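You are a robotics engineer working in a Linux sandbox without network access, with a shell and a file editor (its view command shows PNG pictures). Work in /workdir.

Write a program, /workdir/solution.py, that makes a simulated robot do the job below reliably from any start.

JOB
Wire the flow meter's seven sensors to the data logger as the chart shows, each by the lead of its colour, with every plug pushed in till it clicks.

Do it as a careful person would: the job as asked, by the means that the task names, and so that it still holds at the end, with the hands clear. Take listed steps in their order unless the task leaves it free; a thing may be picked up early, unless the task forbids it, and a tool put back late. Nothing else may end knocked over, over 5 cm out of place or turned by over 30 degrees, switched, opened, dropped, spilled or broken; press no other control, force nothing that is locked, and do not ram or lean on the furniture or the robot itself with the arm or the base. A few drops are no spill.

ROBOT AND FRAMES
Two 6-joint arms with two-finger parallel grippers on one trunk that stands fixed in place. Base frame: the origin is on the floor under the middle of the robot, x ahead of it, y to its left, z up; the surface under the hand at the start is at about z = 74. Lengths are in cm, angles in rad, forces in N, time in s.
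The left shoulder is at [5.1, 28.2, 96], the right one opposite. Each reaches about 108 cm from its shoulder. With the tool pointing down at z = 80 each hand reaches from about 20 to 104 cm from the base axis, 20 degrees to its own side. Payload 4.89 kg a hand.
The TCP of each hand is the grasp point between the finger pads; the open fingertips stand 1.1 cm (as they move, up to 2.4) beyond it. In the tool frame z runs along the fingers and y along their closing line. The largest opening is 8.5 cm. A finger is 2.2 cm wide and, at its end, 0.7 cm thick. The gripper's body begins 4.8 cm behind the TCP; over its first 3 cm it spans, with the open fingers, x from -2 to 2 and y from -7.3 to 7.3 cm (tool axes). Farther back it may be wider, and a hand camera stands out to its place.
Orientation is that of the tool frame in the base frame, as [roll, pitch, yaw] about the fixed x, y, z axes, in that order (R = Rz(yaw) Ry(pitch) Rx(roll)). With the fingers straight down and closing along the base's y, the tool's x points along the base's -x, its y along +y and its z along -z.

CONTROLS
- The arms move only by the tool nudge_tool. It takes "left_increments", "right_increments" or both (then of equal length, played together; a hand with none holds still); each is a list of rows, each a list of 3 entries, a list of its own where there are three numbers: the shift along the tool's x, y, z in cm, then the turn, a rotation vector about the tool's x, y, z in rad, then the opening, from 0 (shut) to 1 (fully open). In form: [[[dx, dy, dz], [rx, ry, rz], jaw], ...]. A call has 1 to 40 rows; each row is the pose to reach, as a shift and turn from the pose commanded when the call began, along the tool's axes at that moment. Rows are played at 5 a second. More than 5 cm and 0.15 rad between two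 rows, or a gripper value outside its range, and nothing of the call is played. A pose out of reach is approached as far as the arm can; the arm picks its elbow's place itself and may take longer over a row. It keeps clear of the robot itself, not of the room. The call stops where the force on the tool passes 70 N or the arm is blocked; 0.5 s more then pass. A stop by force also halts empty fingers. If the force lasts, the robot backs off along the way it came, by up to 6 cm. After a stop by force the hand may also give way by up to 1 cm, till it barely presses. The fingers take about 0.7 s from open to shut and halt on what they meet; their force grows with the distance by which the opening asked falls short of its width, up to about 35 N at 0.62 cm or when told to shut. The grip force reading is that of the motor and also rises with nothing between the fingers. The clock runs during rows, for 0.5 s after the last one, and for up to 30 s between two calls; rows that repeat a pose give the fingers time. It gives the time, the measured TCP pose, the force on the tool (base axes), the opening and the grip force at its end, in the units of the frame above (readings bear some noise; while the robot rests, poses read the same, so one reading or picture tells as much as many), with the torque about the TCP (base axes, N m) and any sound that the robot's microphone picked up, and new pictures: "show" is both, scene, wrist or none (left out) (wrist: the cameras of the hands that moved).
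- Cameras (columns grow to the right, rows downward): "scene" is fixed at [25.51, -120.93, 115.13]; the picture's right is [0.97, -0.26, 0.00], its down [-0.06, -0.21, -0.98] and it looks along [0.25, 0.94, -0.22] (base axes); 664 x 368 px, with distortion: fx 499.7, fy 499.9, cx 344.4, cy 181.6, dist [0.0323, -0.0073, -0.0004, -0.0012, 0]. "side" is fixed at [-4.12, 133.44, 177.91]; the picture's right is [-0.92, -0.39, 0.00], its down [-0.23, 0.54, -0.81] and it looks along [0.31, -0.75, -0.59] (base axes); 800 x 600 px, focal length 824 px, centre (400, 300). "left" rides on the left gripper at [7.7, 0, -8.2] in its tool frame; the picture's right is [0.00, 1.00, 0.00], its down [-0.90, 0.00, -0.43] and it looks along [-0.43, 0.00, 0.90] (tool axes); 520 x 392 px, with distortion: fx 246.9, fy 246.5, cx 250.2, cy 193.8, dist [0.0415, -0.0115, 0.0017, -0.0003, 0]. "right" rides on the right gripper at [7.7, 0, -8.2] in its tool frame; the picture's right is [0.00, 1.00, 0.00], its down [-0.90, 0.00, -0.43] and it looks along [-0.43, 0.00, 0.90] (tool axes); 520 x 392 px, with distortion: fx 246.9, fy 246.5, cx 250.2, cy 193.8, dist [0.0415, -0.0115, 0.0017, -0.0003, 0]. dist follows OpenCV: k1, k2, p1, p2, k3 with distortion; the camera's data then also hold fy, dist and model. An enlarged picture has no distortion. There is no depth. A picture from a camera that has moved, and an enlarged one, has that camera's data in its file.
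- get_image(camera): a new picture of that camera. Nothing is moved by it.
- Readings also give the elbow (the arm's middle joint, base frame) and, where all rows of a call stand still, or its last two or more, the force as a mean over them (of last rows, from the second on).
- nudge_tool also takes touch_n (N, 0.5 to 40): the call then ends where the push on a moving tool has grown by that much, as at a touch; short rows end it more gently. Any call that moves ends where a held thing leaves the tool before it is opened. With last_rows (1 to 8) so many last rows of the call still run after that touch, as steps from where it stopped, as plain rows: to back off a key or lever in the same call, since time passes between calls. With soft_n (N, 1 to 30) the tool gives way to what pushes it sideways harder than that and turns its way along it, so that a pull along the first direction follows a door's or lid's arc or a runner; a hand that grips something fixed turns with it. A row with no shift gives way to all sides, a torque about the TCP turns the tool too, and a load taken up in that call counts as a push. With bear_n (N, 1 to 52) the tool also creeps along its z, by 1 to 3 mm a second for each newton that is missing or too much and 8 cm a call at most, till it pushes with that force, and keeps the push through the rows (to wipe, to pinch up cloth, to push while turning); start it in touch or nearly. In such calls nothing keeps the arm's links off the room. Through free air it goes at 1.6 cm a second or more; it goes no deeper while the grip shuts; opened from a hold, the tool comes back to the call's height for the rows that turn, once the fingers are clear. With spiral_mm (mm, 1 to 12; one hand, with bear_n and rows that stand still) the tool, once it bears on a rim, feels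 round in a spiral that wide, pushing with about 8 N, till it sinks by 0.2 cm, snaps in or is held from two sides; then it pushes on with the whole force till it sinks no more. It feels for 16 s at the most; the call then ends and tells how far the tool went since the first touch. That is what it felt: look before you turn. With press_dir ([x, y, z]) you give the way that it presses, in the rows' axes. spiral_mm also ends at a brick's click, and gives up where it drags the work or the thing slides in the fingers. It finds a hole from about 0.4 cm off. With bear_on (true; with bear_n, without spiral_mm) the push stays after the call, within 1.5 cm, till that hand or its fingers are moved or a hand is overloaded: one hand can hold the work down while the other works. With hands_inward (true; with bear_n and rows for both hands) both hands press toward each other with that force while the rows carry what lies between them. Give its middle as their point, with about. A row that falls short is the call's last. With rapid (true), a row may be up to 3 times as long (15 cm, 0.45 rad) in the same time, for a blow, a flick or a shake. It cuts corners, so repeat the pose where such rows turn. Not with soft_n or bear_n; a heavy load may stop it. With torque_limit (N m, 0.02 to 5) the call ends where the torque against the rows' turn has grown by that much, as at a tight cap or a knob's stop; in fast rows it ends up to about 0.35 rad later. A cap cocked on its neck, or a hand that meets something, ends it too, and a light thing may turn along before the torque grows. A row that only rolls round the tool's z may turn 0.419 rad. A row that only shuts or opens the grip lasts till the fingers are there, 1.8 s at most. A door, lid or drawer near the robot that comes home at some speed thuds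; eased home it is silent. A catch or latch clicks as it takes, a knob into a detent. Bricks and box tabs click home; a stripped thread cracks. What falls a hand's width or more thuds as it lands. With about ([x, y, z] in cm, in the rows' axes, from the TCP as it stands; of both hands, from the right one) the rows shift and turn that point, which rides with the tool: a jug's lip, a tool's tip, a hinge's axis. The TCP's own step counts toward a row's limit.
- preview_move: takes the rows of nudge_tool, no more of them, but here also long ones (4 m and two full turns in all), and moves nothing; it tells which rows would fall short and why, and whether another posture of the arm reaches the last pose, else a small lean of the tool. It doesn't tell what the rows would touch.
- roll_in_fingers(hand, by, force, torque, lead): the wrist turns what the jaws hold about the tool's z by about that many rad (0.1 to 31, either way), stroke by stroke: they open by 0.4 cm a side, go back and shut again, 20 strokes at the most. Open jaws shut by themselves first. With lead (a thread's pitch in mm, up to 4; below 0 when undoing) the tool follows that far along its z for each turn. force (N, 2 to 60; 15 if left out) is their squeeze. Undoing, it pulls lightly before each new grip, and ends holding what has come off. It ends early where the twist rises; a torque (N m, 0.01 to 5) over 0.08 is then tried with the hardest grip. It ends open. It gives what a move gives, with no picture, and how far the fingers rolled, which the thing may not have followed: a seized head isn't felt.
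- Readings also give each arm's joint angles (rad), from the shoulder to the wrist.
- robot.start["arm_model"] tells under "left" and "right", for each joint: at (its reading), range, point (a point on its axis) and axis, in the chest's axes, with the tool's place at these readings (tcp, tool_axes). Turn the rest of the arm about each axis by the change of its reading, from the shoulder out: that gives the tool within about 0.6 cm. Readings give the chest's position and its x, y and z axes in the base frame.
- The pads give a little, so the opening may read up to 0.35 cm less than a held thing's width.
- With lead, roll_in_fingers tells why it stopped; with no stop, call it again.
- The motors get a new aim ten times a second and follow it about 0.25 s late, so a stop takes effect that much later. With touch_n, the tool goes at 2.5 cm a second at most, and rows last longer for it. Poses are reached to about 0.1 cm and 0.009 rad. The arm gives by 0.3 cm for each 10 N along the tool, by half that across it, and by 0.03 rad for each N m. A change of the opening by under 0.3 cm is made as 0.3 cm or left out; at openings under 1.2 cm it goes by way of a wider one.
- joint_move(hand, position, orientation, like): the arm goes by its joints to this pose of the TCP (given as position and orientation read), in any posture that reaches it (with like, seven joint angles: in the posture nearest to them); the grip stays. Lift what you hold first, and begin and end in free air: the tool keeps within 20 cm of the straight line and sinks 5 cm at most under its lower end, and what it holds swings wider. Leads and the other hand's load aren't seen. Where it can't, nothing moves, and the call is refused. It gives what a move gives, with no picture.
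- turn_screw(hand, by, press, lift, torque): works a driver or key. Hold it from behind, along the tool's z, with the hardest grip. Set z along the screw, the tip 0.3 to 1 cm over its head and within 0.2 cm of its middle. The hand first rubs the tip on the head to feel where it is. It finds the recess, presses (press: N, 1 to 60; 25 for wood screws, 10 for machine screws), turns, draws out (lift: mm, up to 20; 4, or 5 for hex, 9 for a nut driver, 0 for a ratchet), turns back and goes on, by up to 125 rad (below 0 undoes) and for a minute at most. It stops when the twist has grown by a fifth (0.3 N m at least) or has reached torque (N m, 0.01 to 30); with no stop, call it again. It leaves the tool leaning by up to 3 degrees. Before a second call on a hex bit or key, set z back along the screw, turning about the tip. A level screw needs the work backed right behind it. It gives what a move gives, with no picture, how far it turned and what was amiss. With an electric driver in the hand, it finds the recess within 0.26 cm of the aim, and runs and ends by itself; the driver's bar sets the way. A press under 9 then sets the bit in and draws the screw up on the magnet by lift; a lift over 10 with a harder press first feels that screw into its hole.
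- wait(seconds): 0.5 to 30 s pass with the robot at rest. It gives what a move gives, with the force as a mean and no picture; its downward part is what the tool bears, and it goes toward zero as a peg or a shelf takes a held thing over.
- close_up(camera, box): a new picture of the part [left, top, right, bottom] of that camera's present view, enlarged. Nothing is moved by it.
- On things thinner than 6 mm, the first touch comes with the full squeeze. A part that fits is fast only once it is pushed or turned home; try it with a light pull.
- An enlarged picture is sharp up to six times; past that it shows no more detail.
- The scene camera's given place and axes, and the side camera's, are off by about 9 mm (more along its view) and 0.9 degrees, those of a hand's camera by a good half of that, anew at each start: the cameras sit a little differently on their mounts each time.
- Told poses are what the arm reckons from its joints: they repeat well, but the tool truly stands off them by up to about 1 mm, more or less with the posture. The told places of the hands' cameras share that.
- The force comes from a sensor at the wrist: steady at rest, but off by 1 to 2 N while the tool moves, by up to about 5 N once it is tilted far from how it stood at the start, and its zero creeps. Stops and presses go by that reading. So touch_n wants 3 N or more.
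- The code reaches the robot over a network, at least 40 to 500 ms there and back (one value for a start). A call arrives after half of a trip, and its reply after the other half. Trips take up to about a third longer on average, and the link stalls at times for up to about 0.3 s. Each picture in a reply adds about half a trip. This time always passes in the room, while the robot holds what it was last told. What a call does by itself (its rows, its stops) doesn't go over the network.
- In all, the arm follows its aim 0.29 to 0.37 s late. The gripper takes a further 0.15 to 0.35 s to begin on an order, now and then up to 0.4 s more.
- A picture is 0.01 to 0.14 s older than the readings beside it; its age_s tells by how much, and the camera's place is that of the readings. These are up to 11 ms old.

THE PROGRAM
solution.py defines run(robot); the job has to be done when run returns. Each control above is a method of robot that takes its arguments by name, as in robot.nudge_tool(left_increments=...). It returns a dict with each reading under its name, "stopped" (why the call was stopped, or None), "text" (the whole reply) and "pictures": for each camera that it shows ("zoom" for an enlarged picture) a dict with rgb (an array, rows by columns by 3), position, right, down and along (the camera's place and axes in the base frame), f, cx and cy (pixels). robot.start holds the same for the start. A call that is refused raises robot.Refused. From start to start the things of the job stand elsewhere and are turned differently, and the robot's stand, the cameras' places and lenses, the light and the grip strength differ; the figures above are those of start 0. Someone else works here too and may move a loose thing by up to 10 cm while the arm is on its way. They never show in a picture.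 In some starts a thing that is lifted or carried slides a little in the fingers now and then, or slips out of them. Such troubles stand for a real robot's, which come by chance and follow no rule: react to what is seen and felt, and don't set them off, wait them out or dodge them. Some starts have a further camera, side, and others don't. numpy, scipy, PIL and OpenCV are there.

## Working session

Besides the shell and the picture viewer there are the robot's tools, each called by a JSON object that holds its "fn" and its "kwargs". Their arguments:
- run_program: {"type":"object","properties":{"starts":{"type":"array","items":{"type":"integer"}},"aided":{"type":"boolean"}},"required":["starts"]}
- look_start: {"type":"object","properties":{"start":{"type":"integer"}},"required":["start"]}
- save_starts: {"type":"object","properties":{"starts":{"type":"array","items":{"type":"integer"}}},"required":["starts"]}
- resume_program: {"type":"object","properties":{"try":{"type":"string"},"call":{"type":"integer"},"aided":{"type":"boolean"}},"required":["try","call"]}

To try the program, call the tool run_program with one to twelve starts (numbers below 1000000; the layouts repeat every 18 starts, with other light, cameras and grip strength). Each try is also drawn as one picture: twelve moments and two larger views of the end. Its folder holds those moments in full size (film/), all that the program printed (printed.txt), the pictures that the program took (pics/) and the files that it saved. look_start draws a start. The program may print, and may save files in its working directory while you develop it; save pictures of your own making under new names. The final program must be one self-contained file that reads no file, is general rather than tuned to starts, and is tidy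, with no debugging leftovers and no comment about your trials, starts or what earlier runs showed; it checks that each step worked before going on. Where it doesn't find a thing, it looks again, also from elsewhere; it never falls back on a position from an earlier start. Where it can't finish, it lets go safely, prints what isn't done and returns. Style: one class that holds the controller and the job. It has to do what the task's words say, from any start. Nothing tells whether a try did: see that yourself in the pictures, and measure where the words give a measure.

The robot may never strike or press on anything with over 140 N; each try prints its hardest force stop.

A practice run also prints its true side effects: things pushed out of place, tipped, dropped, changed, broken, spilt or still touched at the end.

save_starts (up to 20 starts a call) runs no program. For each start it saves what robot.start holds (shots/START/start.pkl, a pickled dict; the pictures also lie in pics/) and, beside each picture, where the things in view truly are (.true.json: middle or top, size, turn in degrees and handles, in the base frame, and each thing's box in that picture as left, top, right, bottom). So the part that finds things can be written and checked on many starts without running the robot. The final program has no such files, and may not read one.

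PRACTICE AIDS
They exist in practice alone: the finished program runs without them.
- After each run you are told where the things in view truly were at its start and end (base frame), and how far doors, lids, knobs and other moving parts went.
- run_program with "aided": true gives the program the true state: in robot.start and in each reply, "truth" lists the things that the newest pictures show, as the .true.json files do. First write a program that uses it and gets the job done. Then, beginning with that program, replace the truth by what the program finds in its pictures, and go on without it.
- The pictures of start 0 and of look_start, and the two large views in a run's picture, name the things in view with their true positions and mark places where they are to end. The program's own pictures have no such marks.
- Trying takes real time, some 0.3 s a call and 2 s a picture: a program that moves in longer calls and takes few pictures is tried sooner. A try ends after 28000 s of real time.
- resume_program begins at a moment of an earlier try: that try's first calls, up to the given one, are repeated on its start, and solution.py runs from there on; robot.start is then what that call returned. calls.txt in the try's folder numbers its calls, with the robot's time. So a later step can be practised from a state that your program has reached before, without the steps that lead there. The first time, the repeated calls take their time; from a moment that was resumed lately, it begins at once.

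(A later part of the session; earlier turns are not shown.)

```bash
cd /workdir/dev; cat p7_work.py
```

```text
    # ------------------------------------------------------- finding plugs

    def raised(self, pose, height):
        """A pose moved up or down till the closed fingertips are this high above the table."""
        place, axes = pose
        return place + (TABLE + height - (place + self.finger_reach(0) * axes[:, 2])[2]) * UP, axes

    def travel(self, hand, pose, opening):
        """Takes an empty hand to a pose by a way that clears the devices, feeling its way into a tight place."""
        self.opening[hand] = opening
        tight = self.clearance(pose, opening) < 1.0
        for height in (0, 10, 15):
            route = [max(end, self.raised(end, height), key=lambda p: p[0][2]) for end in (self.pose(hand), pose)]
            route += [] if tight else [pose]
            if min(self.clearance(step, opening) for step in self.path(hand, route, 2.0, 0.2)[1:]) > 1.0:
                break
        return self.move({hand: route}) and (not tight or self.move({hand: [pose]}, step=0.5, touch_n=6))

    def overview(self, hand, viewpoint):
        """A view of the table before a hand's device."""
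        row = self.rows[hand]
        self.tag = "over"  # DEV
        place = self.from_row(row, (viewpoint[0], OUTWARD[hand] * viewpoint[1], 21))
        self.travel(hand, (place, self.attitude(row.yaw, -0.1)), FULL_OPENING)
        return self.look(hand)

    def loose_plugs(self, hand, colours):
        """Of each of these colours, the loose plug that belongs to a hand's side."""
        plugs = {}
        middle = np.mean([row.middle for row in self.rows.values()], 0)
        for count, viewpoint in enumerate(VIEWPOINTS):
            if len(plugs) == len(colours) or (plugs and count >= 3):
                break
            for plug in sorted(self.find_plugs(self.overview(hand, viewpoint)), key=lambda p: -OUTWARD[hand] * p.middle[1]):
                own_end = OUTWARD[hand] * (plug.middle[1] - middle[1] + 10 * np.sin(plug.yaw)) > 0
                if plug.colour in colours and (own_end or any(plug.colour in seated for seated in self.seated.values())):
                    plugs.setdefault(plug.colour, plug)
        return plugs

    def hover(self, hand, plug, shunned):
        """Brings the hand over a plug and sees it afresh. Gives the plug and the grasp, or None."""
        self.tag = "hover"  # DEV
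        grasp = self.best_grasp(plug, shunned)
        for _ in range(3):
            if grasp is None or not self.travel(hand, self.raised(grasp.pose, 6.0 + 1.4 * max(0, grasp.behind - 1)), grasp.opening):
                return None
            seen = self.find_plugs(self.look(hand), plug.middle, 14.0)
            fresh = min((p for p in seen if p.colour == plug.colour), key=lambda p: np.linalg.norm(p.middle - plug.middle), default=None)
            if fresh is None:
                return (plug, grasp) if "unseen" in shunned else None
            fresh.others += [other for other in plug.others if all(other.colour != p.colour for p in seen)]
            plug, planned, grasp = fresh, grasp, self.best_grasp(fresh, shunned)
            if grasp and np.linalg.norm(grasp.pose[0] - planned.pose[0]) < 1.5 and abs(self.wrap(grasp.yaw - planned.yaw)) < 0.4:
                return plug, grasp
        return (plug, grasp) if grasp and self.travel(hand, self.raised(grasp.pose, 6.0), grasp.opening) else None

    # ------------------------------------------------------- handling plugs

    def set_jaws(self, hand, opening):
        self.opening[hand] = opening
        return self.move({hand: [self.pose(hand)]})

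    def width(self, hand):
        return self.state[hand + "_gripper_width"]

    def pick(self, hand, colour, grasp):
        """Grasps a lead from above it. Gives how its plug lies in the hand, or None."""
        self.tag = "pick"  # DEV
        self.opening[hand] = grasp.opening
        self.move({hand: [self.raised(grasp.pose, 4.0), grasp.pose]}, step=0.35, touch_n=4)
        if self.pose(hand)[0][2] - grasp.pose[0][2] < 0.7 and self.set_jaws(hand, 0.0):
            place, axes = self.pose(hand)
            narrowest, widest = GRASP_WIDTHS[grasp.kind]
            if narrowest < self.width(hand) < widest:
                middle, axis = (grasp.middle - place) @ axes, grasp.axis @ axes
                if grasp.kind != "ends":
                    middle[1] = axis[1] = 0.0
                return Record(colour=colour, middle=middle, axis=axis / np.linalg.norm(axis), grasp=grasp, width=self.width(hand))
        self.let_go(hand, grasp.opening)
        return None

    def let_go(self, hand, opening):
        """Opens the fingers and draws them up."""
        self.set_jaws(hand, max(opening, self.width(hand) + 0.7) if self.opening[hand] == 0 else opening)
        place, axes = self.pose(hand)
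        self.move({hand: [self.raised((place - 1.5 * axes[:, 2], axes), 7.0)]}, step=1.2)

    def holds(self, hand, held):
        return self.width(hand) > 0.55 * held.width

    def check_hold(self, hand, held):
        """Measures anew how the plug lies in the fingers. Tells whether it is fit to be pushed."""
        place, axes = self.pose(hand)
        view = self.look(hand, place + (held.middle + self.corners((-3, 3), (-2, 2), (-1, 1))) @ axes.T)
        middle, axis, clarity = self.see_held(view, held.middle, held.axis)
        self.note("held", held.colour, held.middle, held.axis, "->", middle, axis, round(clarity, 2))  # DEV
        if clarity < 0.6:
            return False
        held.middle, held.axis = middle, axis
        return abs(middle[0]) < 0.9 and middle[2] < 2.45 and -0.05 < axis[2] < 0.5

    def carry(self, hand, held, route):
        """Takes a held plug along a route, stopping at any tug. Tells whether it got there."""
        return self.move({hand: route}, step=0.5, touch_n=12) and self.holds(hand, held)

    def lifting(self, hand, height):
        """A route that lifts a plug and draws it clear of the device."""
        row = self.rows[hand]
        place, axes = self.pose(hand)
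        behind, left, _ = self.in_row(row, place)
        away = self.heading(row.yaw) * min(0.0, -5.5 - behind)
        if behind > -0.5:
            place = place + 2.0 * np.sign(left) * self.heading(row.yaw + np.pi / 2)
        return [(place + 0.1 * away + UP, axes), self.raised((place + 0.5 * away, axes), height), self.raised((place + away, axes), height)]

    def shift(self, hand, held, spot, yaw):
        """Lays the held plug down at a spot with this bearing, or else where the hand is stopped."""
        self.tag = "shift"  # DEV
        axes = self.attitude(yaw + held.grasp.turn, held.grasp.lean)
        goal = spot - axes @ held.middle, axes
        for height in (min(2.5 + 0.7 * held.grasp.behind, CARRY_HEIGHT), CARRY_HEIGHT):
            route = [*self.lifting(hand, height), self.raised(goal, height)]
            if min(self.clearance(step, held.width) for step in self.path(hand, route, 1.0, 0.2)[3:]) > 0.3:
                break
        self.carry(hand, held, route)
        self.set_down(hand, held.grasp.opening)

    def set_down(self, hand, opening):
        self.move({hand: [self.raised(self.pose(hand), 0.7)]}, step=0.4, touch_n=4)
        self.let_go(hand, opening)

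    # ------------------------------------------------------- seating plugs

    def facing_socket(self, hand, held, gap):
        """The pose that has the held plug in line with its socket, the pin a gap before it."""
        row = self.rows[hand]
        axes = self.attitude(row.yaw, np.arcsin(held.axis[2]))
        mouth = self.socket(hand, held.colour) + PIN_SAG * UP
        return mouth - gap * self.heading(row.yaw) - axes @ (held.middle + PIN_END * held.axis), axes

    def bring(self, hand, held):
        """Carries a plug to its socket. It goes by the device's face, so that the slack of
        its lead does not push other leads toward the table's edge."""
        self.tag = "carry"  # DEV
        row = self.rows[hand]
        route = self.lifting(hand, CARRY_HEIGHT)
        place, axes = route[-1]
        behind, left, _ = self.in_row(row, place)
        aside = np.clip(left - self.in_row(row, self.socket(hand, held.colour))[1], -3, 3)
        if behind < -7:
            route.append(self.raised((self.from_row(row, (-6, left - aside, 0)), axes), CARRY_HEIGHT + 3))
        route += [self.raised(self.facing_socket(hand, held, 2.5), CARRY_HEIGHT), self.facing_socket(hand, held, 1.5)]
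        return self.carry(hand, held, route)

    def push(self, hand, force, **options):
        """Bears on the socket with the held plug."""
        self.send({hand: [[[0, 0, 0], [0, 0, 0], 0.0]] * 7}, bear_n=force,
                  press_dir=(self.heading(self.rows[hand].yaw) @ self.pose(hand)[1]).tolist(), **options)

    def depth(self, hand, held):
        """How far the held plug's pin is in behind the device's face."""
        place, axes = self.pose(hand)
        return self.in_row(self.rows[hand], place + axes @ (held.middle + PIN_END * held.axis))[0]

    def press_home(self, hand, held, clicks):
        """Pushes the plug harder and harder, feeling for the hole where its pin does not
        go in, till there are more clicks than so many. Tells whether there were."""
        mouth = min(self.depth(hand, held), 0.1)
        for force in PUSHES:
            if self.clicks > clicks:
                break
            self.push(hand, force)
            self.note("pushed", held.colour, force, round(mouth, 2), round(self.depth(hand, held), 2), self.clicks > clicks)  # DEV
            if self.clicks == clicks and self.depth(hand, held) < mouth + 0.15:
                if force > PUSHES[0]:
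                    break
                self.push(hand, 10, spiral_mm=6)
        self.push(hand, 1)
        return self.clicks > clicks

    def draw_back(self, hand, held):
        """Draws the held plug back from its socket. Tells whether it came."""
        self.move({hand: [self.facing_socket(hand, held, 1.5)]}, step=0.3, touch_n=30)
        return self.depth(hand, held) < -0.6

    def seat(self, hand, held):
        """Pushes the plug, held before its socket, home and lets go. Tells whether it stays in the socket."""
        for _ in range(3):
            self.tag = "held"  # DEV
            if not (self.holds(hand, held) and self.check_hold(hand, held)):
                return False
            if self.clearance(self.facing_socket(hand, held, -PIN_HOME), held.width) < 0.0:
                self.note("no room")  # DEV
                return False
            self.tag = "push"  # DEV
            clicks = self.clicks
            self.move({hand: [self.facing_socket(hand, held, 0.7)]}, step=0.4, touch_n=8)
            self.move({hand: [self.facing_socket(hand, held, -0.9)]}, step=0.15, touch_n=4)
            clicked = self.press_home(hand, held, clicks)
            if not clicked:  # DEV
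                self.tag = "miss"; self.look(hand, self.pose(hand)[0] + (held.middle + self.corners((-3, 3), (-2, 2), (-1, 1))) @ self.pose(hand)[1].T)  # DEV
            if clicked or not self.draw_back(hand, held):
                self.seated[hand][held.colour] = clicked
                self.let_go(hand, 2.3)
                return True
        return False

    def seat_anew(self, hand, colour):
        """Grips a plug that is in its socket but not home, draws it out and seats it again."""
        self.tag = "anew"  # DEV
        held = Record(colour=colour, middle=np.array([-0.2, 0.0, 1.9]), axis=np.array([-np.cos(LEAN), 0.0, np.sin(LEAN)]), width=1.4)
        place, axes = self.facing_socket(hand, held, 0.3 - PIN_HOME)
        del self.seated[hand][colour]
        above = self.raised((place - self.heading(self.rows[hand].yaw), axes), CARRY_HEIGHT)
        if self.travel(hand, above, 2.6) and self.move({hand: [(place, axes)]}, step=0.3, touch_n=4):
            self.set_jaws(hand, 0.0)
            if self.holds(hand, held) and self.draw_back(hand, held):
                if not self.seat(hand, held):
                    self.carry(hand, held, [self.facing_socket(hand, held, 7.0)])
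                    self.set_down(hand, 2.3)
                return
        self.seated[hand][colour] = False
        self.let_go(hand, 2.6)

    def standing_out(self, hand, view, colour):
        """How far the plug of a colour stands out of its socket in a view, or None if it does not show there."""
        row = self.rows[hand]
        home = self.socket(hand, colour) - (PIN_END - PIN_HOME) * self.heading(row.yaw)
        evidence = self.plug_evidence(view, colour)
        middle, yaw = self.fit_plug(view, evidence, home, row.yaw)
        barrel, boot = self.plug_match(view, evidence, middle, self.heading(yaw))
        out, aside, _ = self.in_row(row, home) - self.in_row(row, middle)
        self.note("stands", colour, round(out, 2), round(aside, 2), round(yaw - row.yaw, 2), round(barrel, 2), round(boot, 2))  # DEV
        return out if barrel > 0.15 and abs(aside) < 0.7 and abs(out) < 1.2 else None
```

```bash
cd /workdir/dev; cat p8_job.py p9_dev.py x3.py x5.py
```

```text
    # ------------------------------------------------------------- the job

    def park(self, hand):
        side = OUTWARD[hand]
        self.opening[hand] = FULL_OPENING
        place, axes = self.pose(hand)
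        lifted = np.array([*place[:2], max(place[2], TABLE + 26)])
        return self.move({hand: [(lifted, axes), (np.array([38, 72 * side, 108]), self.attitude(0.5 * side))]}, step=4.8)

    def survey_row(self, hand, middle):
        """Finds a hand's row of sockets and the way its camera sits. Gives the views of the row, or None."""
        self.tag = "row"  # DEV
        for ahead, aside in ((-1, 20), (-9, 20), (-1, 32), (-1, 8), (-9, 32), (-9, 8)):
            self.move({hand: [(np.array([middle[0] + ahead, middle[1] + aside * OUTWARD[hand], TABLE + 21]), self.attitude(0, 0.5))]})
            views = [self.look(hand)]
            row = self.find_row(views[0], *ROWS[hand])
            if row is None:
                continue
            self.rows[hand] = row
            self.tag = "cal"  # DEV
            for yaw, lean in ((0.6, 0.35), (0, 0.9), (-0.6, 0.35)):
                self.move({hand: [self.pose_to_see(hand, row.middle, 23, self.attitude(row.yaw + yaw, lean))]})
                views.append(self.look(hand))
            if self.calibrate(hand, views):
                return views
            del self.rows[hand]
            self.mount[hand] = np.zeros(6)
        return None

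    def survey_chart(self, numerals):
        """The logger's socket for each colour, once two readings of the chart agree; or None."""
        hand, readings = "right", []
        self.tag = "chart"  # DEV
        for offset, yaw in (((0, 8, 28), 0), ((-5, 16, 28), 0), ((-5, 0, 28), 0), ((-10, 12, 30), 0.3)):
            self.move({hand: [(self.rows[hand].middle + offset, self.attitude(yaw, 0.88))]})
            view = self.look(hand)
            whole = self.read_chart(view, numerals)
            if whole is None:
                continue
            near = self.read_chart(self.look(hand, view.place + 30 * self.rays(view, whole.bounds)), numerals)
            for reading in (whole, near):
                if reading and reading.plain and reading.match > 0.7:
                    if reading.sockets in readings:
                        return reading.sockets
                    readings.append(reading.sockets)
        return None

    def survey(self):
        """Finds both rows of sockets and which lead belongs in which. Tells whether all was found."""
        middles = [plug.middle - LEAD_LENGTH / 2 * self.heading(plug.yaw) for view in self.first_view.values() for plug in self.find_plugs(view)]
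        middle = np.median(middles or [self.pose(hand)[0] for hand in HANDS], 0)
        self.park("left")
        views = self.survey_row("right", middle)
        self.targets["right"] = views and self.survey_chart(self.read_numerals(views[0]))
        self.park("right")
        views = self.survey_row("left", middle)
        self.targets["left"] = views and next(filter(None, map(self.read_labels, (views[2], views[0], views[1], views[3]))), None)
        self.calibrated = True
        return all(self.targets.values())

    def next_plug(self, hand, plugs, waiting):
        """The plug to take next, and whether it may go straight to its socket."""
        tried = self.tried[hand]

        def covered(plug):
            return [other for other in plugs.values() if other is not plug and self.covers(hand, plug.colour, other.middle)
                    and len(tried[other.colour]) < 5 and tried[other.colour].count("shifted") < 2]

        def cost(plug):
            grasp = self.best_grasp(plug, tried[plug.colour])
            return (0.5 * grasp.cost if grasp else 50) + 6 * len(covered(plug)) + 1.5 * waiting.index(plug.colour) + len(tried[plug.colour]) ** 2 / 4

        plug = min(plugs.values(), key=cost)
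        return (covered(plug)[0], False) if covered(plug) else (plug, True)

    def handle(self, hand, plug, before):
        """Takes a plug and seats it; or shifts it to a better place, if its grasp will not
        do for that or the leads before it need the room. Gives what came of it."""
        found = self.hover(hand, plug, self.tried[hand][plug.colour])
        self.note("take", plug.colour, before, found and (found[1].kind, round(found[1].cost, 2), found[1].behind))  # DEV
        if not found:
            return "unseen"
        fresh, grasp = found
        plug.middle, plug.yaw = fresh.middle, fresh.yaw
        self.code = grasp.kind[0]  # DEV
        held = self.pick(hand, plug.colour, grasp)
        if held is None:
            return grasp.kind
        outcome = "shifted"
        if not before and grasp.kind in ("full", "shallow") and held.width < 1.55:
            if self.bring(hand, held) and self.seat(hand, held):
                return "seated"
            outcome = "missed"
            place, axes = self.pose(hand)
            plug.middle, plug.yaw = place + axes @ held.middle, np.arctan2(*(axes @ held.axis)[1::-1])
        if self.holds(hand, held):
            self.shift(hand, held, *self.free_spot(hand, plug, before))
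        else:
            self.let_go(hand, 2.3)
        return outcome

    def serve(self, hand):
        """Seats the loose plugs of a hand's side, from the inner sockets outward."""
        order = sorted(COLOURS, key=lambda colour: -OUTWARD[hand] * self.targets[hand][colour])
        tried = self.tried[hand] = {colour: [] for colour in COLOURS}
        while waiting := [colour for colour in order if colour not in self.seated[hand] and len(tried[colour]) < MOST_TRIES]:
            if sum(k not in ("shifted", "seated") for t in tried.values() for k in t) > 8 or self.state["time_s"] > 1300:  # DEV
                raise TimeoutError  # DEV
            plugs = self.loose_plugs(hand, waiting)
            self.note("plugs", hand, [(c[0], self.in_row(self.rows[hand], p.middle)[:2].round(1).tolist(), round(p.yaw, 1)) for c, p in plugs.items()])  # DEV
            if not plugs:
                break
            plug, straight = self.next_plug(hand, plugs, waiting)
            before = [] if straight else [colour for colour in waiting if colour != plug.colour and self.covers(hand, colour, plug.middle)]
            self.code = ""  # DEV
            tried[plug.colour].append(self.handle(hand, plug, before))
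            print(hand[0] + plug.colour[0] + self.code + dict(seated="+", shifted=">", missed="-", unseen="?").get(tried[plug.colour][-1], "0"), end=" ")  # DEV

    def inspect(self, hand):
        """Looks whether a side's plugs are all home. One that is gone counts as loose
        again, and one that stands out or has not clicked is seated anew."""
        seated, outs = self.seated[hand], {}
        for viewpoint in ((-6.5, 0), (-5, 7), (-5, -7)):
            view = self.overview(hand, viewpoint)
            outs = {colour: self.standing_out(hand, view, colour) if outs.get(colour) is None else outs[colour] for colour in seated}
            if None not in outs.values():
                break
        usual = np.median([out for out in outs.values() if out is not None] or [0])
        whole = len(seated) == len(COLOURS)
        for colour, out in outs.items():
            if out is None:
                del seated[colour]
            elif out > usual + 0.35 or not seated[colour]:
                self.seat_anew(hand, colour)
            else:
                continue
            print("!" + hand[0] + colour[0], out, end=" ")  # DEV
            whole = False
        return whole

    def wire(self):
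        """Seats both ends of every lead, till a look at both devices finds nothing amiss."""
        for _ in range(3):
            self.serve("left")
            self.park("left")
            self.serve("right")
            whole = self.inspect("right")
            self.park("right")
            if self.inspect("left") and whole:
                break

    def leave(self):
        """Puts down whatever is held, takes the hands away and prints what is not done."""
        for hand in HANDS:
            if self.opening[hand] == 0:
                self.set_down(hand, 2.3)
            self.park(hand)
        for hand, device in zip(HANDS, ("flow meter", "data logger")):
            undone = [colour for colour in COLOURS if not self.seated[hand].get(colour)]
            if undone:
                print(f"Not clicked home in the {device}: {', '.join(undone)}.")

    def run(self):
        try:
            if self.survey():
                self.wire()
            else:
                print("The sockets, their labels or the chart could not be read.")
        except self.robot.Refused as refusal:
            print(f"The robot refused a move: {refusal}")
        except TimeoutError:  # DEV
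            print("gave up")  # DEV
        self.leave()

    # DEVBEGIN
    kept = None
    tag = ""

    def keep(self, view):
        if self.kept is None:
            self.kept = []
        view.tag = self.tag
        view.time = self.state["time_s"]
        view.mount = self.mount[view.hand].copy()
        view.truth = self.state.get("truth")
        view.seated = {h: dict(c) for h, c in self.seated.items()}
        self.kept.append(Record(**dict(vars(view), layers=None)))

    def dump(self):
        import pickle
        out = [{k: v for k, v in vars(view).items() if k != "layers"} for view in self.kept or []]
        pickle.dump(dict(views=out, rows={h: vars(r) for h, r in self.rows.items() if r}, mount=self.mount, targets=self.targets), open("views.pkl", "wb"))

    def note(self, *words):
        with open("trace.txt", "a") as f, np.printoptions(precision=2, suppress=True, linewidth=250, legacy="1.25"):
            print("#", self.state["time_s"], *words, file=f)

    @classmethod
    def resumed(cls, robot, run):
        robot.start = dict(robot.wait(seconds=0.5), pictures={h: robot.get_image(camera=h)["pictures"][h] for h in HANDS})
        job = cls(robot)
        job.restore(run)
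        return job

    def restore(self, run):
        import pickle, re
        D = pickle.load(open(f"/workdir/runs/{run}/views.pkl", "rb"))
        self.mount = D["mount"]
        self.rows = {h: Record(**r) for h, r in D["rows"].items()}
        self.calibrated = True
        self.targets = D["targets"]
        for h in HANDS:
            w = self.state[h + "_gripper_width"]
            self.opening[h] = 0.0 if self.state[h + "_grasp_force"] > 10 else min(w, 8.5)
        return D

    def trace(self, hands):
        r = self.state
        with open("trace.txt", "a") as f:
            for h in hands:
                print(self.tag, h[0], r["time_s"], r[h + "_position"], r[h + "_orientation"], "F", r[h + "_ft_force"], "w", r[h + "_gripper_width"],
                      r[h + "_grasp_force"], r.get("heard", ""), r.get(f"the {h} tool went since the first touch", ""), (r["stopped"] or "")[:110], file=f)
    # DEVEND


def run(robot):
    job = Wiring(robot)
    try:
        job.run()
    finally:
        job.dump()


def run(robot):
    job = Wiring.resumed(robot, "013_start34")
    h = "right"
    held = Record(colour="green", middle=np.array([0.05, -0.04, 1.96]), axis=np.array([-0.985, -0.01, 0.17]), width=1.4, grasp=Record(kind="full"))
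    def say(w):
        t = robot.get_image(camera="scene").get("truth") or []
        t2 = robot.get_image(camera=h).get("truth") or []
        print(w, round(job.depth(h, held), 2), job.state["right_ft_force"], job.state.get("heard"), [x for x in t2 if "green plug" in str(x)][:2])
    say("start")
    for f in (20, 32, 1):
        job.push(h, f)
        say(f)
    job.let_go(h, 2.3)
    say("free")
```

```bash
cd /workdir/dev; cat p3_sock.py p5_read.py
```

```text
    # ------------------------------------------------------------- sockets

    def match_socket(self, view, guess, yaw, search):
        """The middle of a socket near a guess, in the upright plane across the
        bearing yaw, and how well it matches."""
        step = 0.04
        span = np.arange(-1.2, 1.21, step)
        radius = np.hypot(*np.meshgrid(span, span))
        pattern = np.float32(np.select([radius < 0.3, radius < 0.39, radius < SOCKET_RADIUS], [0.15, 0.7, 0.25], 1.0))
        blur = max(0.04, 0.9 * np.linalg.norm(guess - view.place) / view.focal[0])
        pattern = cv2.GaussianBlur(pattern, (0, 0), blur / step)
        shifts = int(search / step)
        wide = np.arange(-shifts, len(span) + shifts) * step + span[0]
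        across = self.heading(yaw + np.pi / 2)
        points = self.grid(guess, across, UP, wide, wide)
        layers = self.layers(view)
        scores = cv2.matchTemplate(self.sample(view, layers["grey"], points), pattern, cv2.TM_CCOEFF_NORMED)
        row, column = np.unravel_index(scores[1:-1, 1:-1].argmax(), np.subtract(scores.shape, 2))
        near = scores[row:row + 3, column:column + 3]
        fine = [np.clip((a - c) / (2 * min(a - 2 * b + c, -1e-9)), -1, 1) for a, b, c in (near[1], near[:, 1])]
        middle = guess + step * ((column + 1 + fine[0] - shifts) * across + (row + 1 + fine[1] - shifts) * UP)
        seen = self.sample(view, layers["seen"], self.grid(middle, across, UP, span[::6], span[::6])).min()
        return middle, near[1, 1] * (seen > 0.9)

    def find_row(self, view, count, pitch):
        """The row of so many sockets at this spacing in a view, or None."""
        grey = self.layers(view)["grey"]
        spots = grey < 0.62 * cv2.morphologyEx(grey, cv2.MORPH_CLOSE, np.ones((27, 27)))
        _, _, stats, centres = cv2.connectedComponentsWithStats(np.uint8(spots))
        centres = centres[(stats[:, 4] > 12) & (stats[:, 2:4].max(1) < 45)]
        if len(centres) < count:
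            return None
        guesses = self.on_plane(view, centres, UP * (TABLE + SOCKET_HEIGHT))
        ahead = (guesses - view.place) @ view.axes[:, 2]
        matches = [self.match_socket(view, guess, 0.0, 0.4) for guess in guesses[(ahead > 8) & (ahead < 60)]]
        points = np.array([middle for middle, score in matches if score > 0.75]).reshape(-1, 3)
        if len(points) < count:
            return None
        points = self.on_plane(view, self.project(view, points), UP * (TABLE + SOCKET_HEIGHT))
        for first in points:
            for last in points:
                stride = (last - first) / (count - 1)
                if stride[1] < 0.7 * pitch or abs(np.linalg.norm(stride) / pitch - 1) > 0.05:
                    continue
                wanted = first + np.arange(-1, count + 1)[:, None] * stride
                there = np.linalg.norm(wanted[:, None] - points, axis=2).min(1) < 0.6
                if there[1:-1].all() and not there[[0, -1]].any():
                    yaw = np.arctan2(stride[1], stride[0]) - np.pi / 2
                    return Record(count=count, pitch=np.linalg.norm(stride), middle=(first + last) / 2, yaw=yaw)
        return None

    def sockets(self, row):
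        """The sockets of a row, from the left as the robot faces them."""
        places = ((row.count - 1) / 2 - np.arange(row.count)) * row.pitch
        return row.middle + places[:, None] * self.heading(row.yaw + np.pi / 2)

    def calibrate(self, hand, views):
        """Finds how a hand's camera sits on its mount and where its row of sockets
        is, from views of the row. Tells whether the views agree."""
        row = self.rows[hand]

        def apply(p):
            row.middle, row.yaw, row.pitch = p[6:9].copy(), p[9], p[10]
            self.mount[hand] = p[:6].copy()
            for view in views:
                self.mounted(view, p[:6])

        def misfit(p):
            apply(p)
            places = self.sockets(row)
            errors = [(self.project(view, places[which]) - pixels).ravel() for view, which, pixels in sightings]
            beliefs = [p[:3] / 0.5, p[3:6] / 0.01, [(p[8] - TABLE - SOCKET_HEIGHT) / 0.05, (p[10] - ROWS[hand][1]) / 0.01]]
            return np.concatenate([np.concatenate(errors) / 0.5, *beliefs])

        p = np.array([*self.mount[hand], *row.middle, row.yaw, row.pitch])
        for search in (1.8, 0.5):
            sightings = []
            for view in views:
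                matches = [self.match_socket(view, place, row.yaw, search) for place in self.sockets(row)]
                which = [k for k, (_, score) in enumerate(matches) if score > 0.75]
                if len(which) >= 3:
                    sightings.append((view, which, self.project(view, [matches[k][0] for k in which])))
            if len(sightings) < 3:
                return False
            p = optimize.least_squares(misfit, p, loss="soft_l1", x_scale=[1] * 3 + [0.02] * 3 + [1] * 3 + [0.02] * 2).x
            error = 0.5 * np.median(np.abs(misfit(p)[:-8]))
        self.note("calib", hand, p.round(3), error, [len(w) for _, w, _ in sightings])  # DEV
        return error < 0.8

    # ---------------------------------------------------- labels and chart

    def face_patch(self, view, image, row, socket, half_width, low, high):
        """What an image of the view shows on a device's face above a socket, seen square on."""
        right = -self.heading(row.yaw + np.pi / 2)
        points = self.grid(socket, right, UP, np.arange(-half_width, half_width, 0.04), np.arange(high, low, -0.04))
        return self.sample(view, image, points)

    def read_labels(self, view):
        """The meter's socket for each colour, from the labels above them, or None."""
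        row, image = self.rows["left"], self.balanced(view.rgb) / 255
        tints = [self.face_patch(view, image, row, socket, 1.4, 1.2, 1.9).mean((0, 1)) for socket in self.sockets(row)]
        hue, saturation, _ = cv2.cvtColor(np.float32([tints]), cv2.COLOR_RGB2HSV)[0].T
        doubt = [np.abs((hue - wanted + 180) % 360 - 180) / 25 + (saturation < 0.16) for wanted in HUES.values()]
        doubt = np.array([*doubt, saturation / 0.16])
        colours, sockets = optimize.linear_sum_assignment(doubt)
        self.note("labels", doubt[colours, sockets], saturation)  # DEV
        return dict(zip(COLOURS, sockets)) if doubt[colours, sockets].max() < 1 else None

    @staticmethod
    def glyph(patch):
        """The shape of the numeral in the middle of a grey patch, as a unit vector."""
        paper, darkest = np.percentile(patch, (75, 2))
        ink = np.clip((paper - patch) / max(paper - darkest, 0.05), 0, 1)
        count, _, stats, centres = cv2.connectedComponentsWithStats(np.uint8(ink > 0.5))
        height, width = patch.shape
        blots = [k for k in range(1, count) if 0.3 * height < stats[k, 3] < height and stats[k, 2] < 0.8 * width]
        if not blots:
            return np.zeros(16 * 24)
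        left, top, wide, high, _ = stats[min(blots, key=lambda k: abs(centres[k, 0] - width / 2))]
        shape = cv2.resize(ink[top:top + high, left:left + wide], (16, 24), interpolation=cv2.INTER_AREA)
        shape = cv2.GaussianBlur(shape, (0, 0), 1.0).ravel()
        shape -= shape.mean()
        return shape / max(np.linalg.norm(shape), 1e-6)

    def read_numerals(self, view):
        """The shapes of the numerals above the logger's sockets."""
        row, grey = self.rows["right"], self.layers(view)["grey"]
        return np.array([self.glyph(self.face_patch(view, grey, row, socket, 1.5, 1.2, 4.6)) for socket in self.sockets(row)])

    def find_bars(self, view):
        """The chart's coloured bars from the top down, each with its colour and the
        pixels of its left and right ends, or None."""
        ahead = view.place + 30 * view.axes[:, 2]
        origin, right, down = self.project(view, ahead - np.array([[0, 0, 0], [0, 1, 0], UP]))
        right, down = right - origin, down - origin
        hue, saturation, _ = cv2.split(cv2.cvtColor(cv2.blur(self.balanced(view.rgb), (5, 1)) / 255, cv2.COLOR_RGB2HSV))
        found = {}
        for colour, wanted in HUES.items():
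            mask = (np.abs((hue - wanted + 180) % 360 - 180) < (12 if wanted < 90 else 25)) & (saturation > 0.24)
            mask = cv2.morphologyEx(cv2.morphologyEx(np.uint8(mask), cv2.MORPH_OPEN, np.ones((2, 2))), cv2.MORPH_CLOSE, np.ones((5, 31)))
            found[colour] = []
            for contour in cv2.findContours(mask, cv2.RETR_EXTERNAL, cv2.CHAIN_APPROX_NONE)[0]:
                box = cv2.boxPoints(cv2.minAreaRect(contour))
                across, along = sorted((box[1] - box[0], box[2] - box[1]), key=np.linalg.norm)
                length, height = np.linalg.norm(along), np.linalg.norm(across)
                if length > 35 and 4 < length / max(height, 1) < 20 and cv2.contourArea(contour) > 0.55 * length * height:
                    along = along * np.sign(along @ right)
                    found[colour].append(Record(colour=colour, ends=box.mean(0) + np.outer((-0.5, 0.5), along)))
        if not all(found.values()):
            return None

        def spread(bar, other):
            return np.linalg.norm(bar.ends - other.ends, axis=1).sum() / np.linalg.norm(np.diff(bar.ends, axis=0))

        stacks = [[min(bars, key=lambda bar: spread(seed, bar)) for bars in found.values()] for seed in found["green"]]
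        stack = min(stacks, key=lambda bars: sum(spread(bars[0], bar) for bar in bars))
        return sorted(stack, key=lambda bar: bar.ends.mean(0) @ down)

    def read_chart(self, view, numerals):
        """The logger's socket for each colour, how well the worst numeral matches,
        and the pixels that bound the numerals and bars; None where no chart is seen."""
        bars = self.find_bars(view)
        if bars is None:
            return None
        pixels = np.vstack([bar.ends for bar in bars])
        cell = self.grid(np.zeros(2), np.array([1.0, 0]), np.array([0, 1.0]), np.arange(1.08, 1.4, 0.004), np.arange(-0.46, 0.46, 0.014))
        readings = []
        for white in range(len(COLOURS)):
            lines = [line for line in range(len(COLOURS)) if line != white]
            places = np.float32([(end, line) for line in lines for end in (0, 1)])
            homography = cv2.findHomography(places, pixels)[0]
            spacing = np.linalg.norm(pixels[0] - pixels[-2]) / 6
            if homography is None or np.abs(cv2.perspectiveTransform(places[None], homography) - pixels).mean() > 0.08 * spacing:
                continue
            cells = [cv2.perspectiveTransform(cell + (0, line), homography).astype(np.float32) for line in (*lines, white)]
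            shapes = [self.glyph(cv2.remap(self.layers(view)["grey"], points, None, cv2.INTER_CUBIC)) for points in cells]
            likeness = shapes @ numerals.T
            lines, sockets = optimize.linear_sum_assignment(-likeness)
            bounds = cv2.perspectiveTransform(np.float32([[(-0.1, -1), (1.5, -1), (-0.1, 7), (1.5, 7)]]), homography)[0]
            readings.append(Record(sockets=dict(zip([bar.colour for bar in bars] + ["white"], sockets)), bounds=bounds,
                                   match=likeness[lines, sockets].min(), plain=(likeness.argmax(1) == sockets).all()))
        return max(readings, key=lambda reading: reading.match, default=None)
```

```bash
cd /workdir/dev; cat load.py hv.py tl.py ends.py fake.py; ls ../runs | tail -30; for d in ../runs/013_*; do echo $d; cat $d/printed.txt | head -3; done
```

```text
import sys,pickle,importlib.util,copy
import numpy as np,cv2
from types import SimpleNamespace as Record
np.set_printoptions(precision=3,suppress=True,linewidth=200)
def module(path='/workdir/solution.py'):
    spec=importlib.util.spec_from_file_location('sol',path); m=importlib.util.module_from_spec(spec); spec.loader.exec_module(m); return m
def load(run,m=None):
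    m=m or module()
    import re
    s=int(re.search(r'start(\d+)',run).group(1))%18
    W=m.Wiring(Record(start=pickle.load(open(f'/workdir/shots/{s}/start.pkl','rb'))))
    D=pickle.load(open(run+'/views.pkl','rb'))
    W.mount=D['mount']; W.rows={h:Record(**r) for h,r in D['rows'].items()}; W.calibrated=True; W.targets=D.get('targets',{})
    V=[Record(layers=None,**v) for v in D['views']]
    for v in V: W.mounted(v,W.mount[v.hand])
    return W,V
def sheet(ims,cols,name='/workdir/dev/show.png',size=(520,392)):
    ims=[cv2.resize(i,size,interpolation=cv2.INTER_AREA) for i in ims]
    while len(ims)%cols: ims.append(ims[0]*0)
    cv2.imwrite(name,np.vstack([np.hstack(ims[i:i+cols]) for i in range(0,len(ims),cols)])[...,::-1])
from load import *
# hv.py cols run:colour:tLO-HI[:tags] ... : views cropped round the plug, with its fit and the planned grasp
m=module(); ims=[]
for a in sys.argv[2:]:
    r,c,t,tags=(a.split(':')+['hover+over'])[:4]; lo,hi=map(float,t.split('-'))
    W,V=load('/workdir/runs/'+r,m); last=None
    for v in V:
        if v.tag in('hover','over') and lo-30<=v.time<=hi:
            W.seated=v.seated
            P=[p for p in W.find_plugs(v) if p.colour==c]; v.layers=v.layers if P else None
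            if P: last=P[0].middle
            if v.tag not in tags or v.time<lo: continue
            im=cv2.resize(v.rgb,None,fx=3,fy=3,interpolation=cv2.INTER_CUBIC)
            ctr=np.array([260,196])*3 if last is None else np.int32(W.project(v,last)*3); txt=''
            for p in P[:1]:
                for part in (m.BARREL,m.BOOT): cv2.polylines(im,[np.int32((W.outline(v,p.middle,W.heading(p.yaw),part)+0.5)*3)],True,(255,0,255),1)
                g=W.best_grasp(p,[])
                txt=f'{W.in_row(W.rows[v.hand],p.middle)[:2].round(1)} {p.yaw:.2f} s{p.score:.1f} '+(f'{g.kind} {g.cost:.1f}' if g else '')
            x,y=np.clip(ctr-(290,220),0,(1560-580,1176-440))
            im=im[y:y+440,x:x+580][::-1,::-1].copy(); cv2.putText(im,f'{r[9:]} {v.tag} t{v.time:.0f}',(5,24),0,0.8,(255,255,0),2); cv2.putText(im,txt,(5,430),0,0.8,(255,255,0),2); ims.append(im)
n=int(sys.argv[1]); w=min(580,1760//n); sheet(ims,n,size=(w,w*440//580))
# tl.py run colour : the tries on one colour of the right (or given) side
import sys,re
L=open(f'/workdir/runs/{sys.argv[1]}/trace.txt').read().split('\n'); c=sys.argv[2]; h=sys.argv[3] if len(sys.argv)>3 else 'right'
on=False; side=None
for l in L:
    if ' plugs ' in l:
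        side=l.split()[3]; on=False; m=re.search(r"\('%s', (\[.*?\], [-\d.]+)\)"%c[0],l); where=m and m[1]
    elif ' take ' in l:
        on=l.split()[3]==c and side==h
        if on: print(l[2:],'AT',where)
    elif on and not l.startswith('over'):
        m=re.match(r'(\w+) \w ([\d.]+) (\[.*?\]) \[(.*?)\] F (\[.*?\]) w ([\d.-]+) ([\d.-]+)(.*)',l)
        if not m: print('   ',l[:150]); continue
        print('   ',m[1],m[2],m[3],'yaw',m[4].split(',')[2],m[5],'w',m[6],'touch' if 'as much' in m[8] else m[8][:70].strip())
import glob,re,sys,os
for r in sorted(glob.glob('/workdir/runs/'+sys.argv[1]+'*')):
    if not os.path.exists(r+'/trace.txt'): continue
    L=open(r+'/trace.txt').read().split('\n')
    for i,l in enumerate(L):
        if l.startswith('#') and ' take ' in l and (sys.argv[2] if len(sys.argv)>2 else 'ends') in l:
            P=[]
            for x in L[i+1:i+9]:
                if x.startswith(('pick','shift')): P.append(x)
                elif not x.startswith('#'): break
            def f(x):
                m=re.match(r'(\w+) \w ([\d.]+) \[(.*?)\] \[(.*?)\] F \[(.*?)\] w ([\d.-]+) ([\d.-]+)(.*)',x)
                return f"{m[1][0]} z{m[3].split(',')[2]} F{m[5].split(',')[2]} w{m[6]}{' STOP70' if 'limit' in m[8] else ' touch' if 'stopped' in m[8] else ''}", m[4].split(',')[1]
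            print(r[14:],l.split()[1],l.split()[3],l.split('(')[-1],'lean',f(P[1])[1],'|',' | '.join(f(x)[0] for x in P[:5]))
# dry run of the control flow against recorded pictures, to catch plain errors
from load import *
import os,random,sys
from scipy.spatial.transform import Rotation as R
m=module(); run=sys.argv[1]; W,V=load('/workdir/runs/'+run,m); random.seed(int(sys.argv[2]) if len(sys.argv)>2 else 0)
os.makedirs('/tmp/fake',exist_ok=True); os.chdir('/tmp/fake')
class Fake:
    class Refused(Exception): pass
    def __init__(s): s.start=W.robot.start; s.s=dict(s.start); s.s.pop('pictures'); s.s['stopped']=None; s.n=0
    def nudge_tool(s,**k):
        s.s=dict(s.s); s.s['heard']=None; s.s['time_s']+=1; s.n+=1
        for h in m.HANDS:
            rows=k.get(h+'_increments')
            if not rows: continue
            assert 1<=len(rows)<=40
            prev=np.zeros(3); 
            for r in rows: assert np.linalg.norm(np.array(r[0])-prev)<=5 and 0<=r[2]<=1; prev=np.array(r[0])
            A=R.from_euler('xyz',s.s[h+'_orientation']); p=np.array(s.s[h+'_position'])+A.apply(rows[-1][0])
            if k.get('bear_n',0)>15 and random.random()<0.7: p=p+A.apply(k['press_dir'])*0.3; s.s['heard']='snap' if random.random()<0.7 else None
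            s.s[h+'_position']=list(p); s.s[h+'_orientation']=list((A*R.from_rotvec(rows[-1][1])).as_euler('xyz'))
            w=s.s[h+'_gripper_width']
            s.s[h+'_gripper_width']=rows[-1][2]*8.5 if rows[-1][2]>0 else {5.0:3.0,1.5:0.35,1.6:0.8,2.2:1.4,2.6:1.4}.get(round(w,1),w)
        return s.s
    def pic(s,h,zoom):
        p=np.array(s.s[h+'_position']); A=R.from_euler('xyz',s.s[h+'_orientation']).as_matrix()
        v=min((v for v in V if v.hand==h and (v.focal[0]>300)==zoom),key=lambda v:np.linalg.norm(v.pose[0]-p)+10*np.abs(v.pose[1]-A).sum()+random.random())
        return dict(rgb=v.rgb,position=v.told_place,right=v.told_axes[:,0],down=v.told_axes[:,1],along=v.told_axes[:,2],f=v.focal[0],fy=v.focal[1],cx=v.centre[0],cy=v.centre[1],dist=v.dist)
    def get_image(s,camera): return dict(pictures={camera:s.pic(camera,False)})
    def close_up(s,camera,box): return dict(pictures={'zoom':s.pic(camera,True)})
    def wait(s,seconds): return s.s
f=Fake(); m.run(f); print(f.n)
009_start1
009_start13
009_start5
010_start13
011_start13
012_start0
012_start1
012_start11
012_start13
012_start14
012_start17
012_start2
012_start3
012_start4
012_start6
012_start7
012_start8
013_start20
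013_start21
013_start23
013_start24
013_start26
013_start27
013_start28
013_start30
013_start32
013_start33
013_start34
013_start35
014_start34
../runs/013_start20
lof+ lpf+ lwf+ lgf+ lbe> lbf+ lrf> lyf+ lrf+ rbe> rbf+ rrs+ rws+ ryf+ rof+ rpf> rgf+ rpf+ ../runs/013_start21
lof+ lpf+ lwf+ lgf+ lrf> lbe> lbf+ lyf+ lrf+ rrf+ rwf+ rbe> rbf+ rye> ryf+ rof+ rpf> rgf+ rpf+ ../runs/013_start23
lof+ lpf+ lwf+ lbf+ lgs+ lyf+ lrf+ rbe> rbf+ rrs+ rws+ ryf+ rof+ rgf+ rpf+ ../runs/013_start24
loc> lof+ lpf+ lwe> lwf+ lbf> lgf+ lrf> lbf+ lrf> lyf+ lrf+ rrf+ rwf+ rbe> rbr> rbf- ryf+ rof+ rb? rbs+ rps> rgf+ rpf+ ../runs/013_start26
lof+ lpf+ lbe> lwf+ lrf> lgf+ lbf+ lyf+ lrf+ rbe> rbf+ rwe> rwf+ rof+ ryb0 ryf- ryf+ rre0 rrs0 rr? rr? rr? rpe> rgf+ rpf+ rrf+ ../runs/013_start27
lof+ lpf+ lgf+ lwr> lwf+ lbf+ lyf+ lrf+ rbe> rbf+ rrb0 rrc> rrc> rrf+ ryf+ rof+ rwe0 rwe> rwf+ rpf+ rgf+ ../runs/013_start28
lof+ lpf+ lgf+ lwe> lwf+ lbe> lbf+ lyf+ lrf+ rrf+ rbr> rbf+ ryf+ rof+ rwe> rwf+ rpf+ rgf+ ../runs/013_start30
los+ lpf+ lwf+ lbe> lbf+ lgs+ lrf+ lyf+ rrf+ rbr> rbr> rbf+ rps> rwf+ ryf+ rof+ rgf+ rpf+ ../runs/013_start32
lof+ lpf+ lwf+ lgf+ lbe> lbf+ lrf+ lyf+ rbe> rbf+ rrc> rrs+ rye> ryr> rwr> rwf+ rof+ ryr> rys+ rps> rgf+ rpf+ ../runs/013_start33
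lof+ lpf+ lbf+ lws+ lgf+ lyf+ lrf+ rrf+ rbe> rbf+ rws+ ryf+ rof+ rgf+ rpf+ ../runs/013_start34
los+ lpf+ lbe0 lbe> lwf+ lrs> lgf+ lbs+ lrf+ lyf+ rrs+ rpb0 rps0 rp? rpc> rbe> rbf+ rpc> rws+ rys+ rof+ rgf+ rpf0 rpe0 rps0 rpc> rps0 rpc> rpf+ ../runs/013_start35
los+ lbf> lpf+ lwf+ lgf+ lrf> lbs+ lyf+ lrf+ rrf+ rb? rws+ rbe0 rbr0 rbe0 rge> rys+ rof+ rgf+ rbr> rpf+ rbr> rbf+ 
```

```bash
cd /workdir; ls runs/013_start34 runs/013_start34/film | head -40; python3 dev/tl.py 013_start34 purple | head -90
```

```text
runs/013_start34:
calls.txt
film
film.png
pics
printed.txt
solution.py
trace.txt
views.pkl

runs/013_start34/film:
00_0s.png
01_45s.png
02_87s.png
03_119s.png
04_171s.png
05_241s.png
06_339s.png
07_479s.png
08_661s.png
09_773s.png
10_913s.png
11_1056s.png
473.1 take purple ['blue', 'white', 'yellow', 'orange', 'green'] ('boot', 5.09, 2.4) AT [-7.1, 11.1], -0.4
    pick 479.1 [73.39, -12.71, 76.87] yaw  2.702 [-0.3, 0.7, 0.4] w 1.59 
    pick 480.5 [73.39, -12.7, 76.88] yaw  2.693 [-0.4, 0.7, 0.4] w 1.4 
    pick 482.6 [73.39, -12.7, 76.89] yaw  2.693 [-0.3, 0.5, 0.3] w 2.05 
    pick 484.8 [73.4, -12.63, 83.42] yaw  2.693 [-0.6, 0.8, 0.2] w 2.05 
497.3 take purple ['blue', 'white', 'yellow', 'orange', 'green'] ('shallow', 5.11, 0.0) AT [-6.7, 12.3], -0.3
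    pick 501.7 [75.57, -12.21, 78.49] yaw  2.896 [1.2, -0.2, 2.1] w 2.24 touch
    pick 502.7 [75.57, -12.21, 78.49] yaw  2.896 [1.3, -0.1, 2.1] w 2.24 
    pick 504.5 [75.38, -12.21, 83.39] yaw  2.896 [-0.2, 0.9, -0.3] w 2.24 
513.4 take purple ['blue', 'white', 'yellow', 'orange', 'green'] None AT [-6.6, 12.4], -0.3
522.6 take purple ['blue', 'white', 'yellow', 'orange', 'green'] ('cord', 5.59, 12.97) AT [-6.6, 12.4], -0.3
    pick 532.2 [63.06, -10.72, 85.33] yaw  -3.105 [0.2, 0.7, 0.6] w 1.51 
    pick 538.5 [63.09, -10.68, 76.48] yaw  -3.105 [0.0, 1.0, 1.1] w 1.51 touch
    pick 539.9 [63.09, -10.68, 76.48] yaw  -3.105 [0.2, 0.8, 1.1] w 0.19 
    shift 549.0 [56.1, -20.95, 82.74] yaw  2.868 [-0.5, 1.2, 0.7] w 0.19 
    shift 550.4 [55.27, -22.15, 82.76] yaw  2.815 [-0.2, 1.0, 0.6] w 0.19 
    shift 554.2 [55.24, -22.11, 77.17] yaw  2.813 [0.0, 1.0, 0.7] w 0.19 
    shift 555.5 [55.24, -22.11, 77.18] yaw  2.813 [0.1, 0.7, 0.8] w 1.51 
    shift 557.5 [55.19, -22.13, 83.42] yaw  2.813 [-0.2, 0.8, -0.1] w 1.51 
635.1 take purple ['white', 'yellow', 'orange', 'green'] ('cord', 3.99, 4.970000000000001) AT [-15.1, 5.3], 0.4
    pick 643.8 [62.95, -21.34, 76.46] yaw  -2.808 [-0.1, 0.0, 0.3] w 1.51 touch
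    pick 645.4 [62.95, -21.34, 76.46] yaw  -2.808 [0.1, 0.3, 0.1] w 0.24 
    shift 654.2 [63.56, -33.37, 82.39] yaw  -3.138 [-0.1, 0.7, 0.0] w 0.24 
    shift 657.9 [63.55, -33.35, 77.18] yaw  -3.138 [0.0, 0.9, 1.0] w 0.24 
    shift 659.2 [63.57, -33.35, 77.17] yaw  -3.138 [-0.2, 1.0, 1.0] w 1.51 
    shift 661.3 [63.53, -33.33, 83.4] yaw  -3.138 [-0.1, 0.9, -0.6] w 1.57 
840.2 take purple [] ('full', 0.0, 0.0) AT [-7.1, -6.7], -0.5
    pick 844.3 [75.04, -30.98, 78.93] yaw  2.625 [0.3, 0.5, 2.5] w 2.24 touch
    pick 845.3 [75.03, -30.97, 78.92] yaw  2.625 [0.3, 0.5, 2.3] w 2.24 
    pick 847.0 [74.73, -30.85, 83.39] yaw  2.625 [0.0, 0.0, 0.3] w 2.24 
854.9 take purple [] ('ends', 4.1, 0.0) AT [-7.1, -6.7], -0.5
    pick 859.3 [75.15, -31.38, 77.41] yaw  -2.063 [0.1, 0.7, 0.4] w 5.05 
    pick 861.5 [75.57, -31.47, 77.95] yaw  -2.067 [6.1, 0.5, 10.4] w 0.24 
    pick 864.3 [75.73, -31.49, 78.18] yaw  -2.068 [0.0, 1.3, 0.0] w 4.97 
    pick 866.1 [75.13, -31.51, 82.66] yaw  -2.068 [0.1, 0.8, -0.3] w 4.97 
889.6 take purple [] ('shallow', 8.95, 0.0) AT [-7.2, -6.7], -0.6
    pick 893.5 [75.2, -31.19, 78.86] yaw  2.55 [0.7, 0.1, 2.0] w 2.24 touch
    pick 894.6 [75.19, -31.18, 78.9] yaw  2.55 [0.6, -0.2, 2.2] w 2.24 
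    pick 896.2 [75.01, -31.13, 83.41] yaw  2.55 [-0.7, 0.2, 0.8] w 2.24 
903.5 take purple [] ('cord', 5.59, 12.97) AT [-5.2, -3.8], -0.2
    pick 913.0 [64.67, -25.29, 85.26] yaw  2.705 [-0.3, 0.5, 0.6] w 1.57 
    pick 919.3 [64.74, -25.27, 76.45] yaw  2.696 [0.0, 1.3, 0.9] w 1.57 touch
    pick 921.0 [64.74, -25.27, 76.45] yaw  2.696 [0.0, 1.1, 0.5] w 0.19 
    shift 928.1 [63.73, -32.74, 82.79] yaw  2.939 [0.0, 1.2, 0.1] w 0.19 
    shift 931.9 [63.78, -32.73, 77.06] yaw  2.941 [0.2, 0.3, 0.7] w 0.19 
    shift 933.4 [63.78, -32.73, 77.07] yaw  2.941 [0.0, 0.1, 0.7] w 1.51 
    shift 935.5 [63.74, -32.72, 83.47] yaw  2.941 [0.1, 1.1, -0.7] w 1.51 
    # 938.8 stands red -0.15 0.1 0.0 0.95 -0.05
    # 938.8 stands blue -0.2 0.06 0.0 0.91 0.4
    # 938.8 stands white -0.14 0.07 0.03 0.74 0.3
    # 938.8 stands yellow -0.31 0.06 -0.04 0.98 0.08
    # 938.8 stands orange -0.3 0.01 -0.01 0.95 0.14
    # 938.8 stands green 0.12 0.02 -0.06 0.75 0.42
    # 949.1 stands orange -0.18 -0.02 -0.01 0.88 0.16
    # 949.1 stands purple -0.26 0.06 -0.05 0.63 0.23
    # 949.1 stands white -0.27 0.01 -0.03 0.86 0.3
    # 949.1 stands green -0.16 0.08 -0.04 0.78 0.11
    # 949.1 stands blue -0.25 0.09 -0.06 0.91 -0.01
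    # 949.1 stands red -0.28 0.07 -0.01 0.94 0.24
    # 949.1 stands yellow -0.28 -0.03 0.02 0.95 -0.06
962.3 take purple [] ('shallow', 3.75, 0.0) AT [-7.5, -5.3], -0.0
    pick 966.9 [75.01, -29.87, 78.19] yaw  3.096 [0.5, 0.6, 1.8] w 2.16 touch
    pick 967.9 [74.95, -29.93, 78.18] yaw  3.096 [0.6, 0.6, 1.5] w 2.16 
    pick 969.7 [74.79, -29.9, 83.44] yaw  3.096 [-0.5, 0.7, -0.1] w 2.16 
976.2 take purple [] ('cord', 4.0, 4.970000000000001) AT [-7.4, -5.2], -0.0
    pick 984.6 [70.33, -30.2, 76.45] yaw  -3.077 [0.4, 0.8, 1.0] w 1.57 touch
    pick 985.9 [70.33, -30.2, 76.45] yaw  -3.077 [0.3, 0.7, 0.4] w 0.19 
    shift 991.4 [66.56, -32.56, 82.43] yaw  3.086 [0.1, 0.5, 0.0] w 0.19 
    shift 995.1 [66.51, -32.5, 77.15] yaw  3.086 [-0.3, 0.7, 0.6] w 0.19 
    shift 996.5 [66.5, -32.51, 77.14] yaw  3.086 [0.1, 0.8, 0.6] w 1.51 
    shift 998.5 [66.55, -32.49, 83.49] yaw  3.086 [0.1, 0.7, -0.3] w 1.51 
1005.4 take purple [] ('full', 0.97, 0.0) AT [-11.2, -8.2], -0.1
    pick 1010.3 [70.75, -32.72, 76.66] yaw  3.084 [-0.3, 0.8, 0.7] w 2.19 
    pick 1012.0 [70.75, -32.72, 76.65] yaw  3.084 [-0.4, 0.9, 0.9] w 1.4 
    carry 1020.8 [77.2, -38.24, 81.87] yaw  -3.135 [-0.2, 0.7, 0.1] w 1.4 
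    carry 1022.6 [77.98, -38.16, 79.62] yaw  3.138 [-0.4, 0.8, 0.4] w 1.4 
    # 1022.6 held purple [-0.12  0.    1.95] [-0.99  0.    0.17] -> [ 0.04 -0.04  1.85] [-0.99  0.    0.17] 0.86
    push 1024.8 [78.86, -38.21, 79.53] yaw  -3.135 [-0.5, 0.8, -0.1] w 1.4 
    push 1027.0 [79.58, -38.2, 79.54] yaw  -3.135 [1.6, 1.0, -0.9] w 1.4 touch
    push 1029.2 [79.95, -38.19, 79.57] yaw  -3.135 [-20.2, 1.1, 4.0] w 1.4 
    # 1029.2 pushed purple 20 -0.02 0.31 False
    push 1031.4 [80.36, -38.18, 79.61] yaw  -3.136 [-30.8, -0.8, 5.2] w 1.4 snap
    # 1031.4 pushed purple 32 -0.02 0.71 True
    push 1033.6 [80.32, -38.18, 79.53] yaw  -3.135 [-0.3, 0.9, -0.3] w 1.4 
    push 1034.8 [80.4, -38.23, 79.53] yaw  -3.135 [-0.8, 0.6, -0.1] w 2.24 
    push 1036.4 [80.11, -38.22, 83.34] yaw  -3.135 [-0.7, 0.4, -0.5] w 2.24 
    # 1039.7 stands red -0.28 0.04 0.01 0.96 -0.14
    # 1039.7 stands blue -0.24 0.07 -0.05 0.92 0.42
    # 1039.7 stands white -0.03 0.01 0.06 0.7 0.4
    # 1039.7 stands yellow -0.29 0.07 -0.12 1.0 0.07
```

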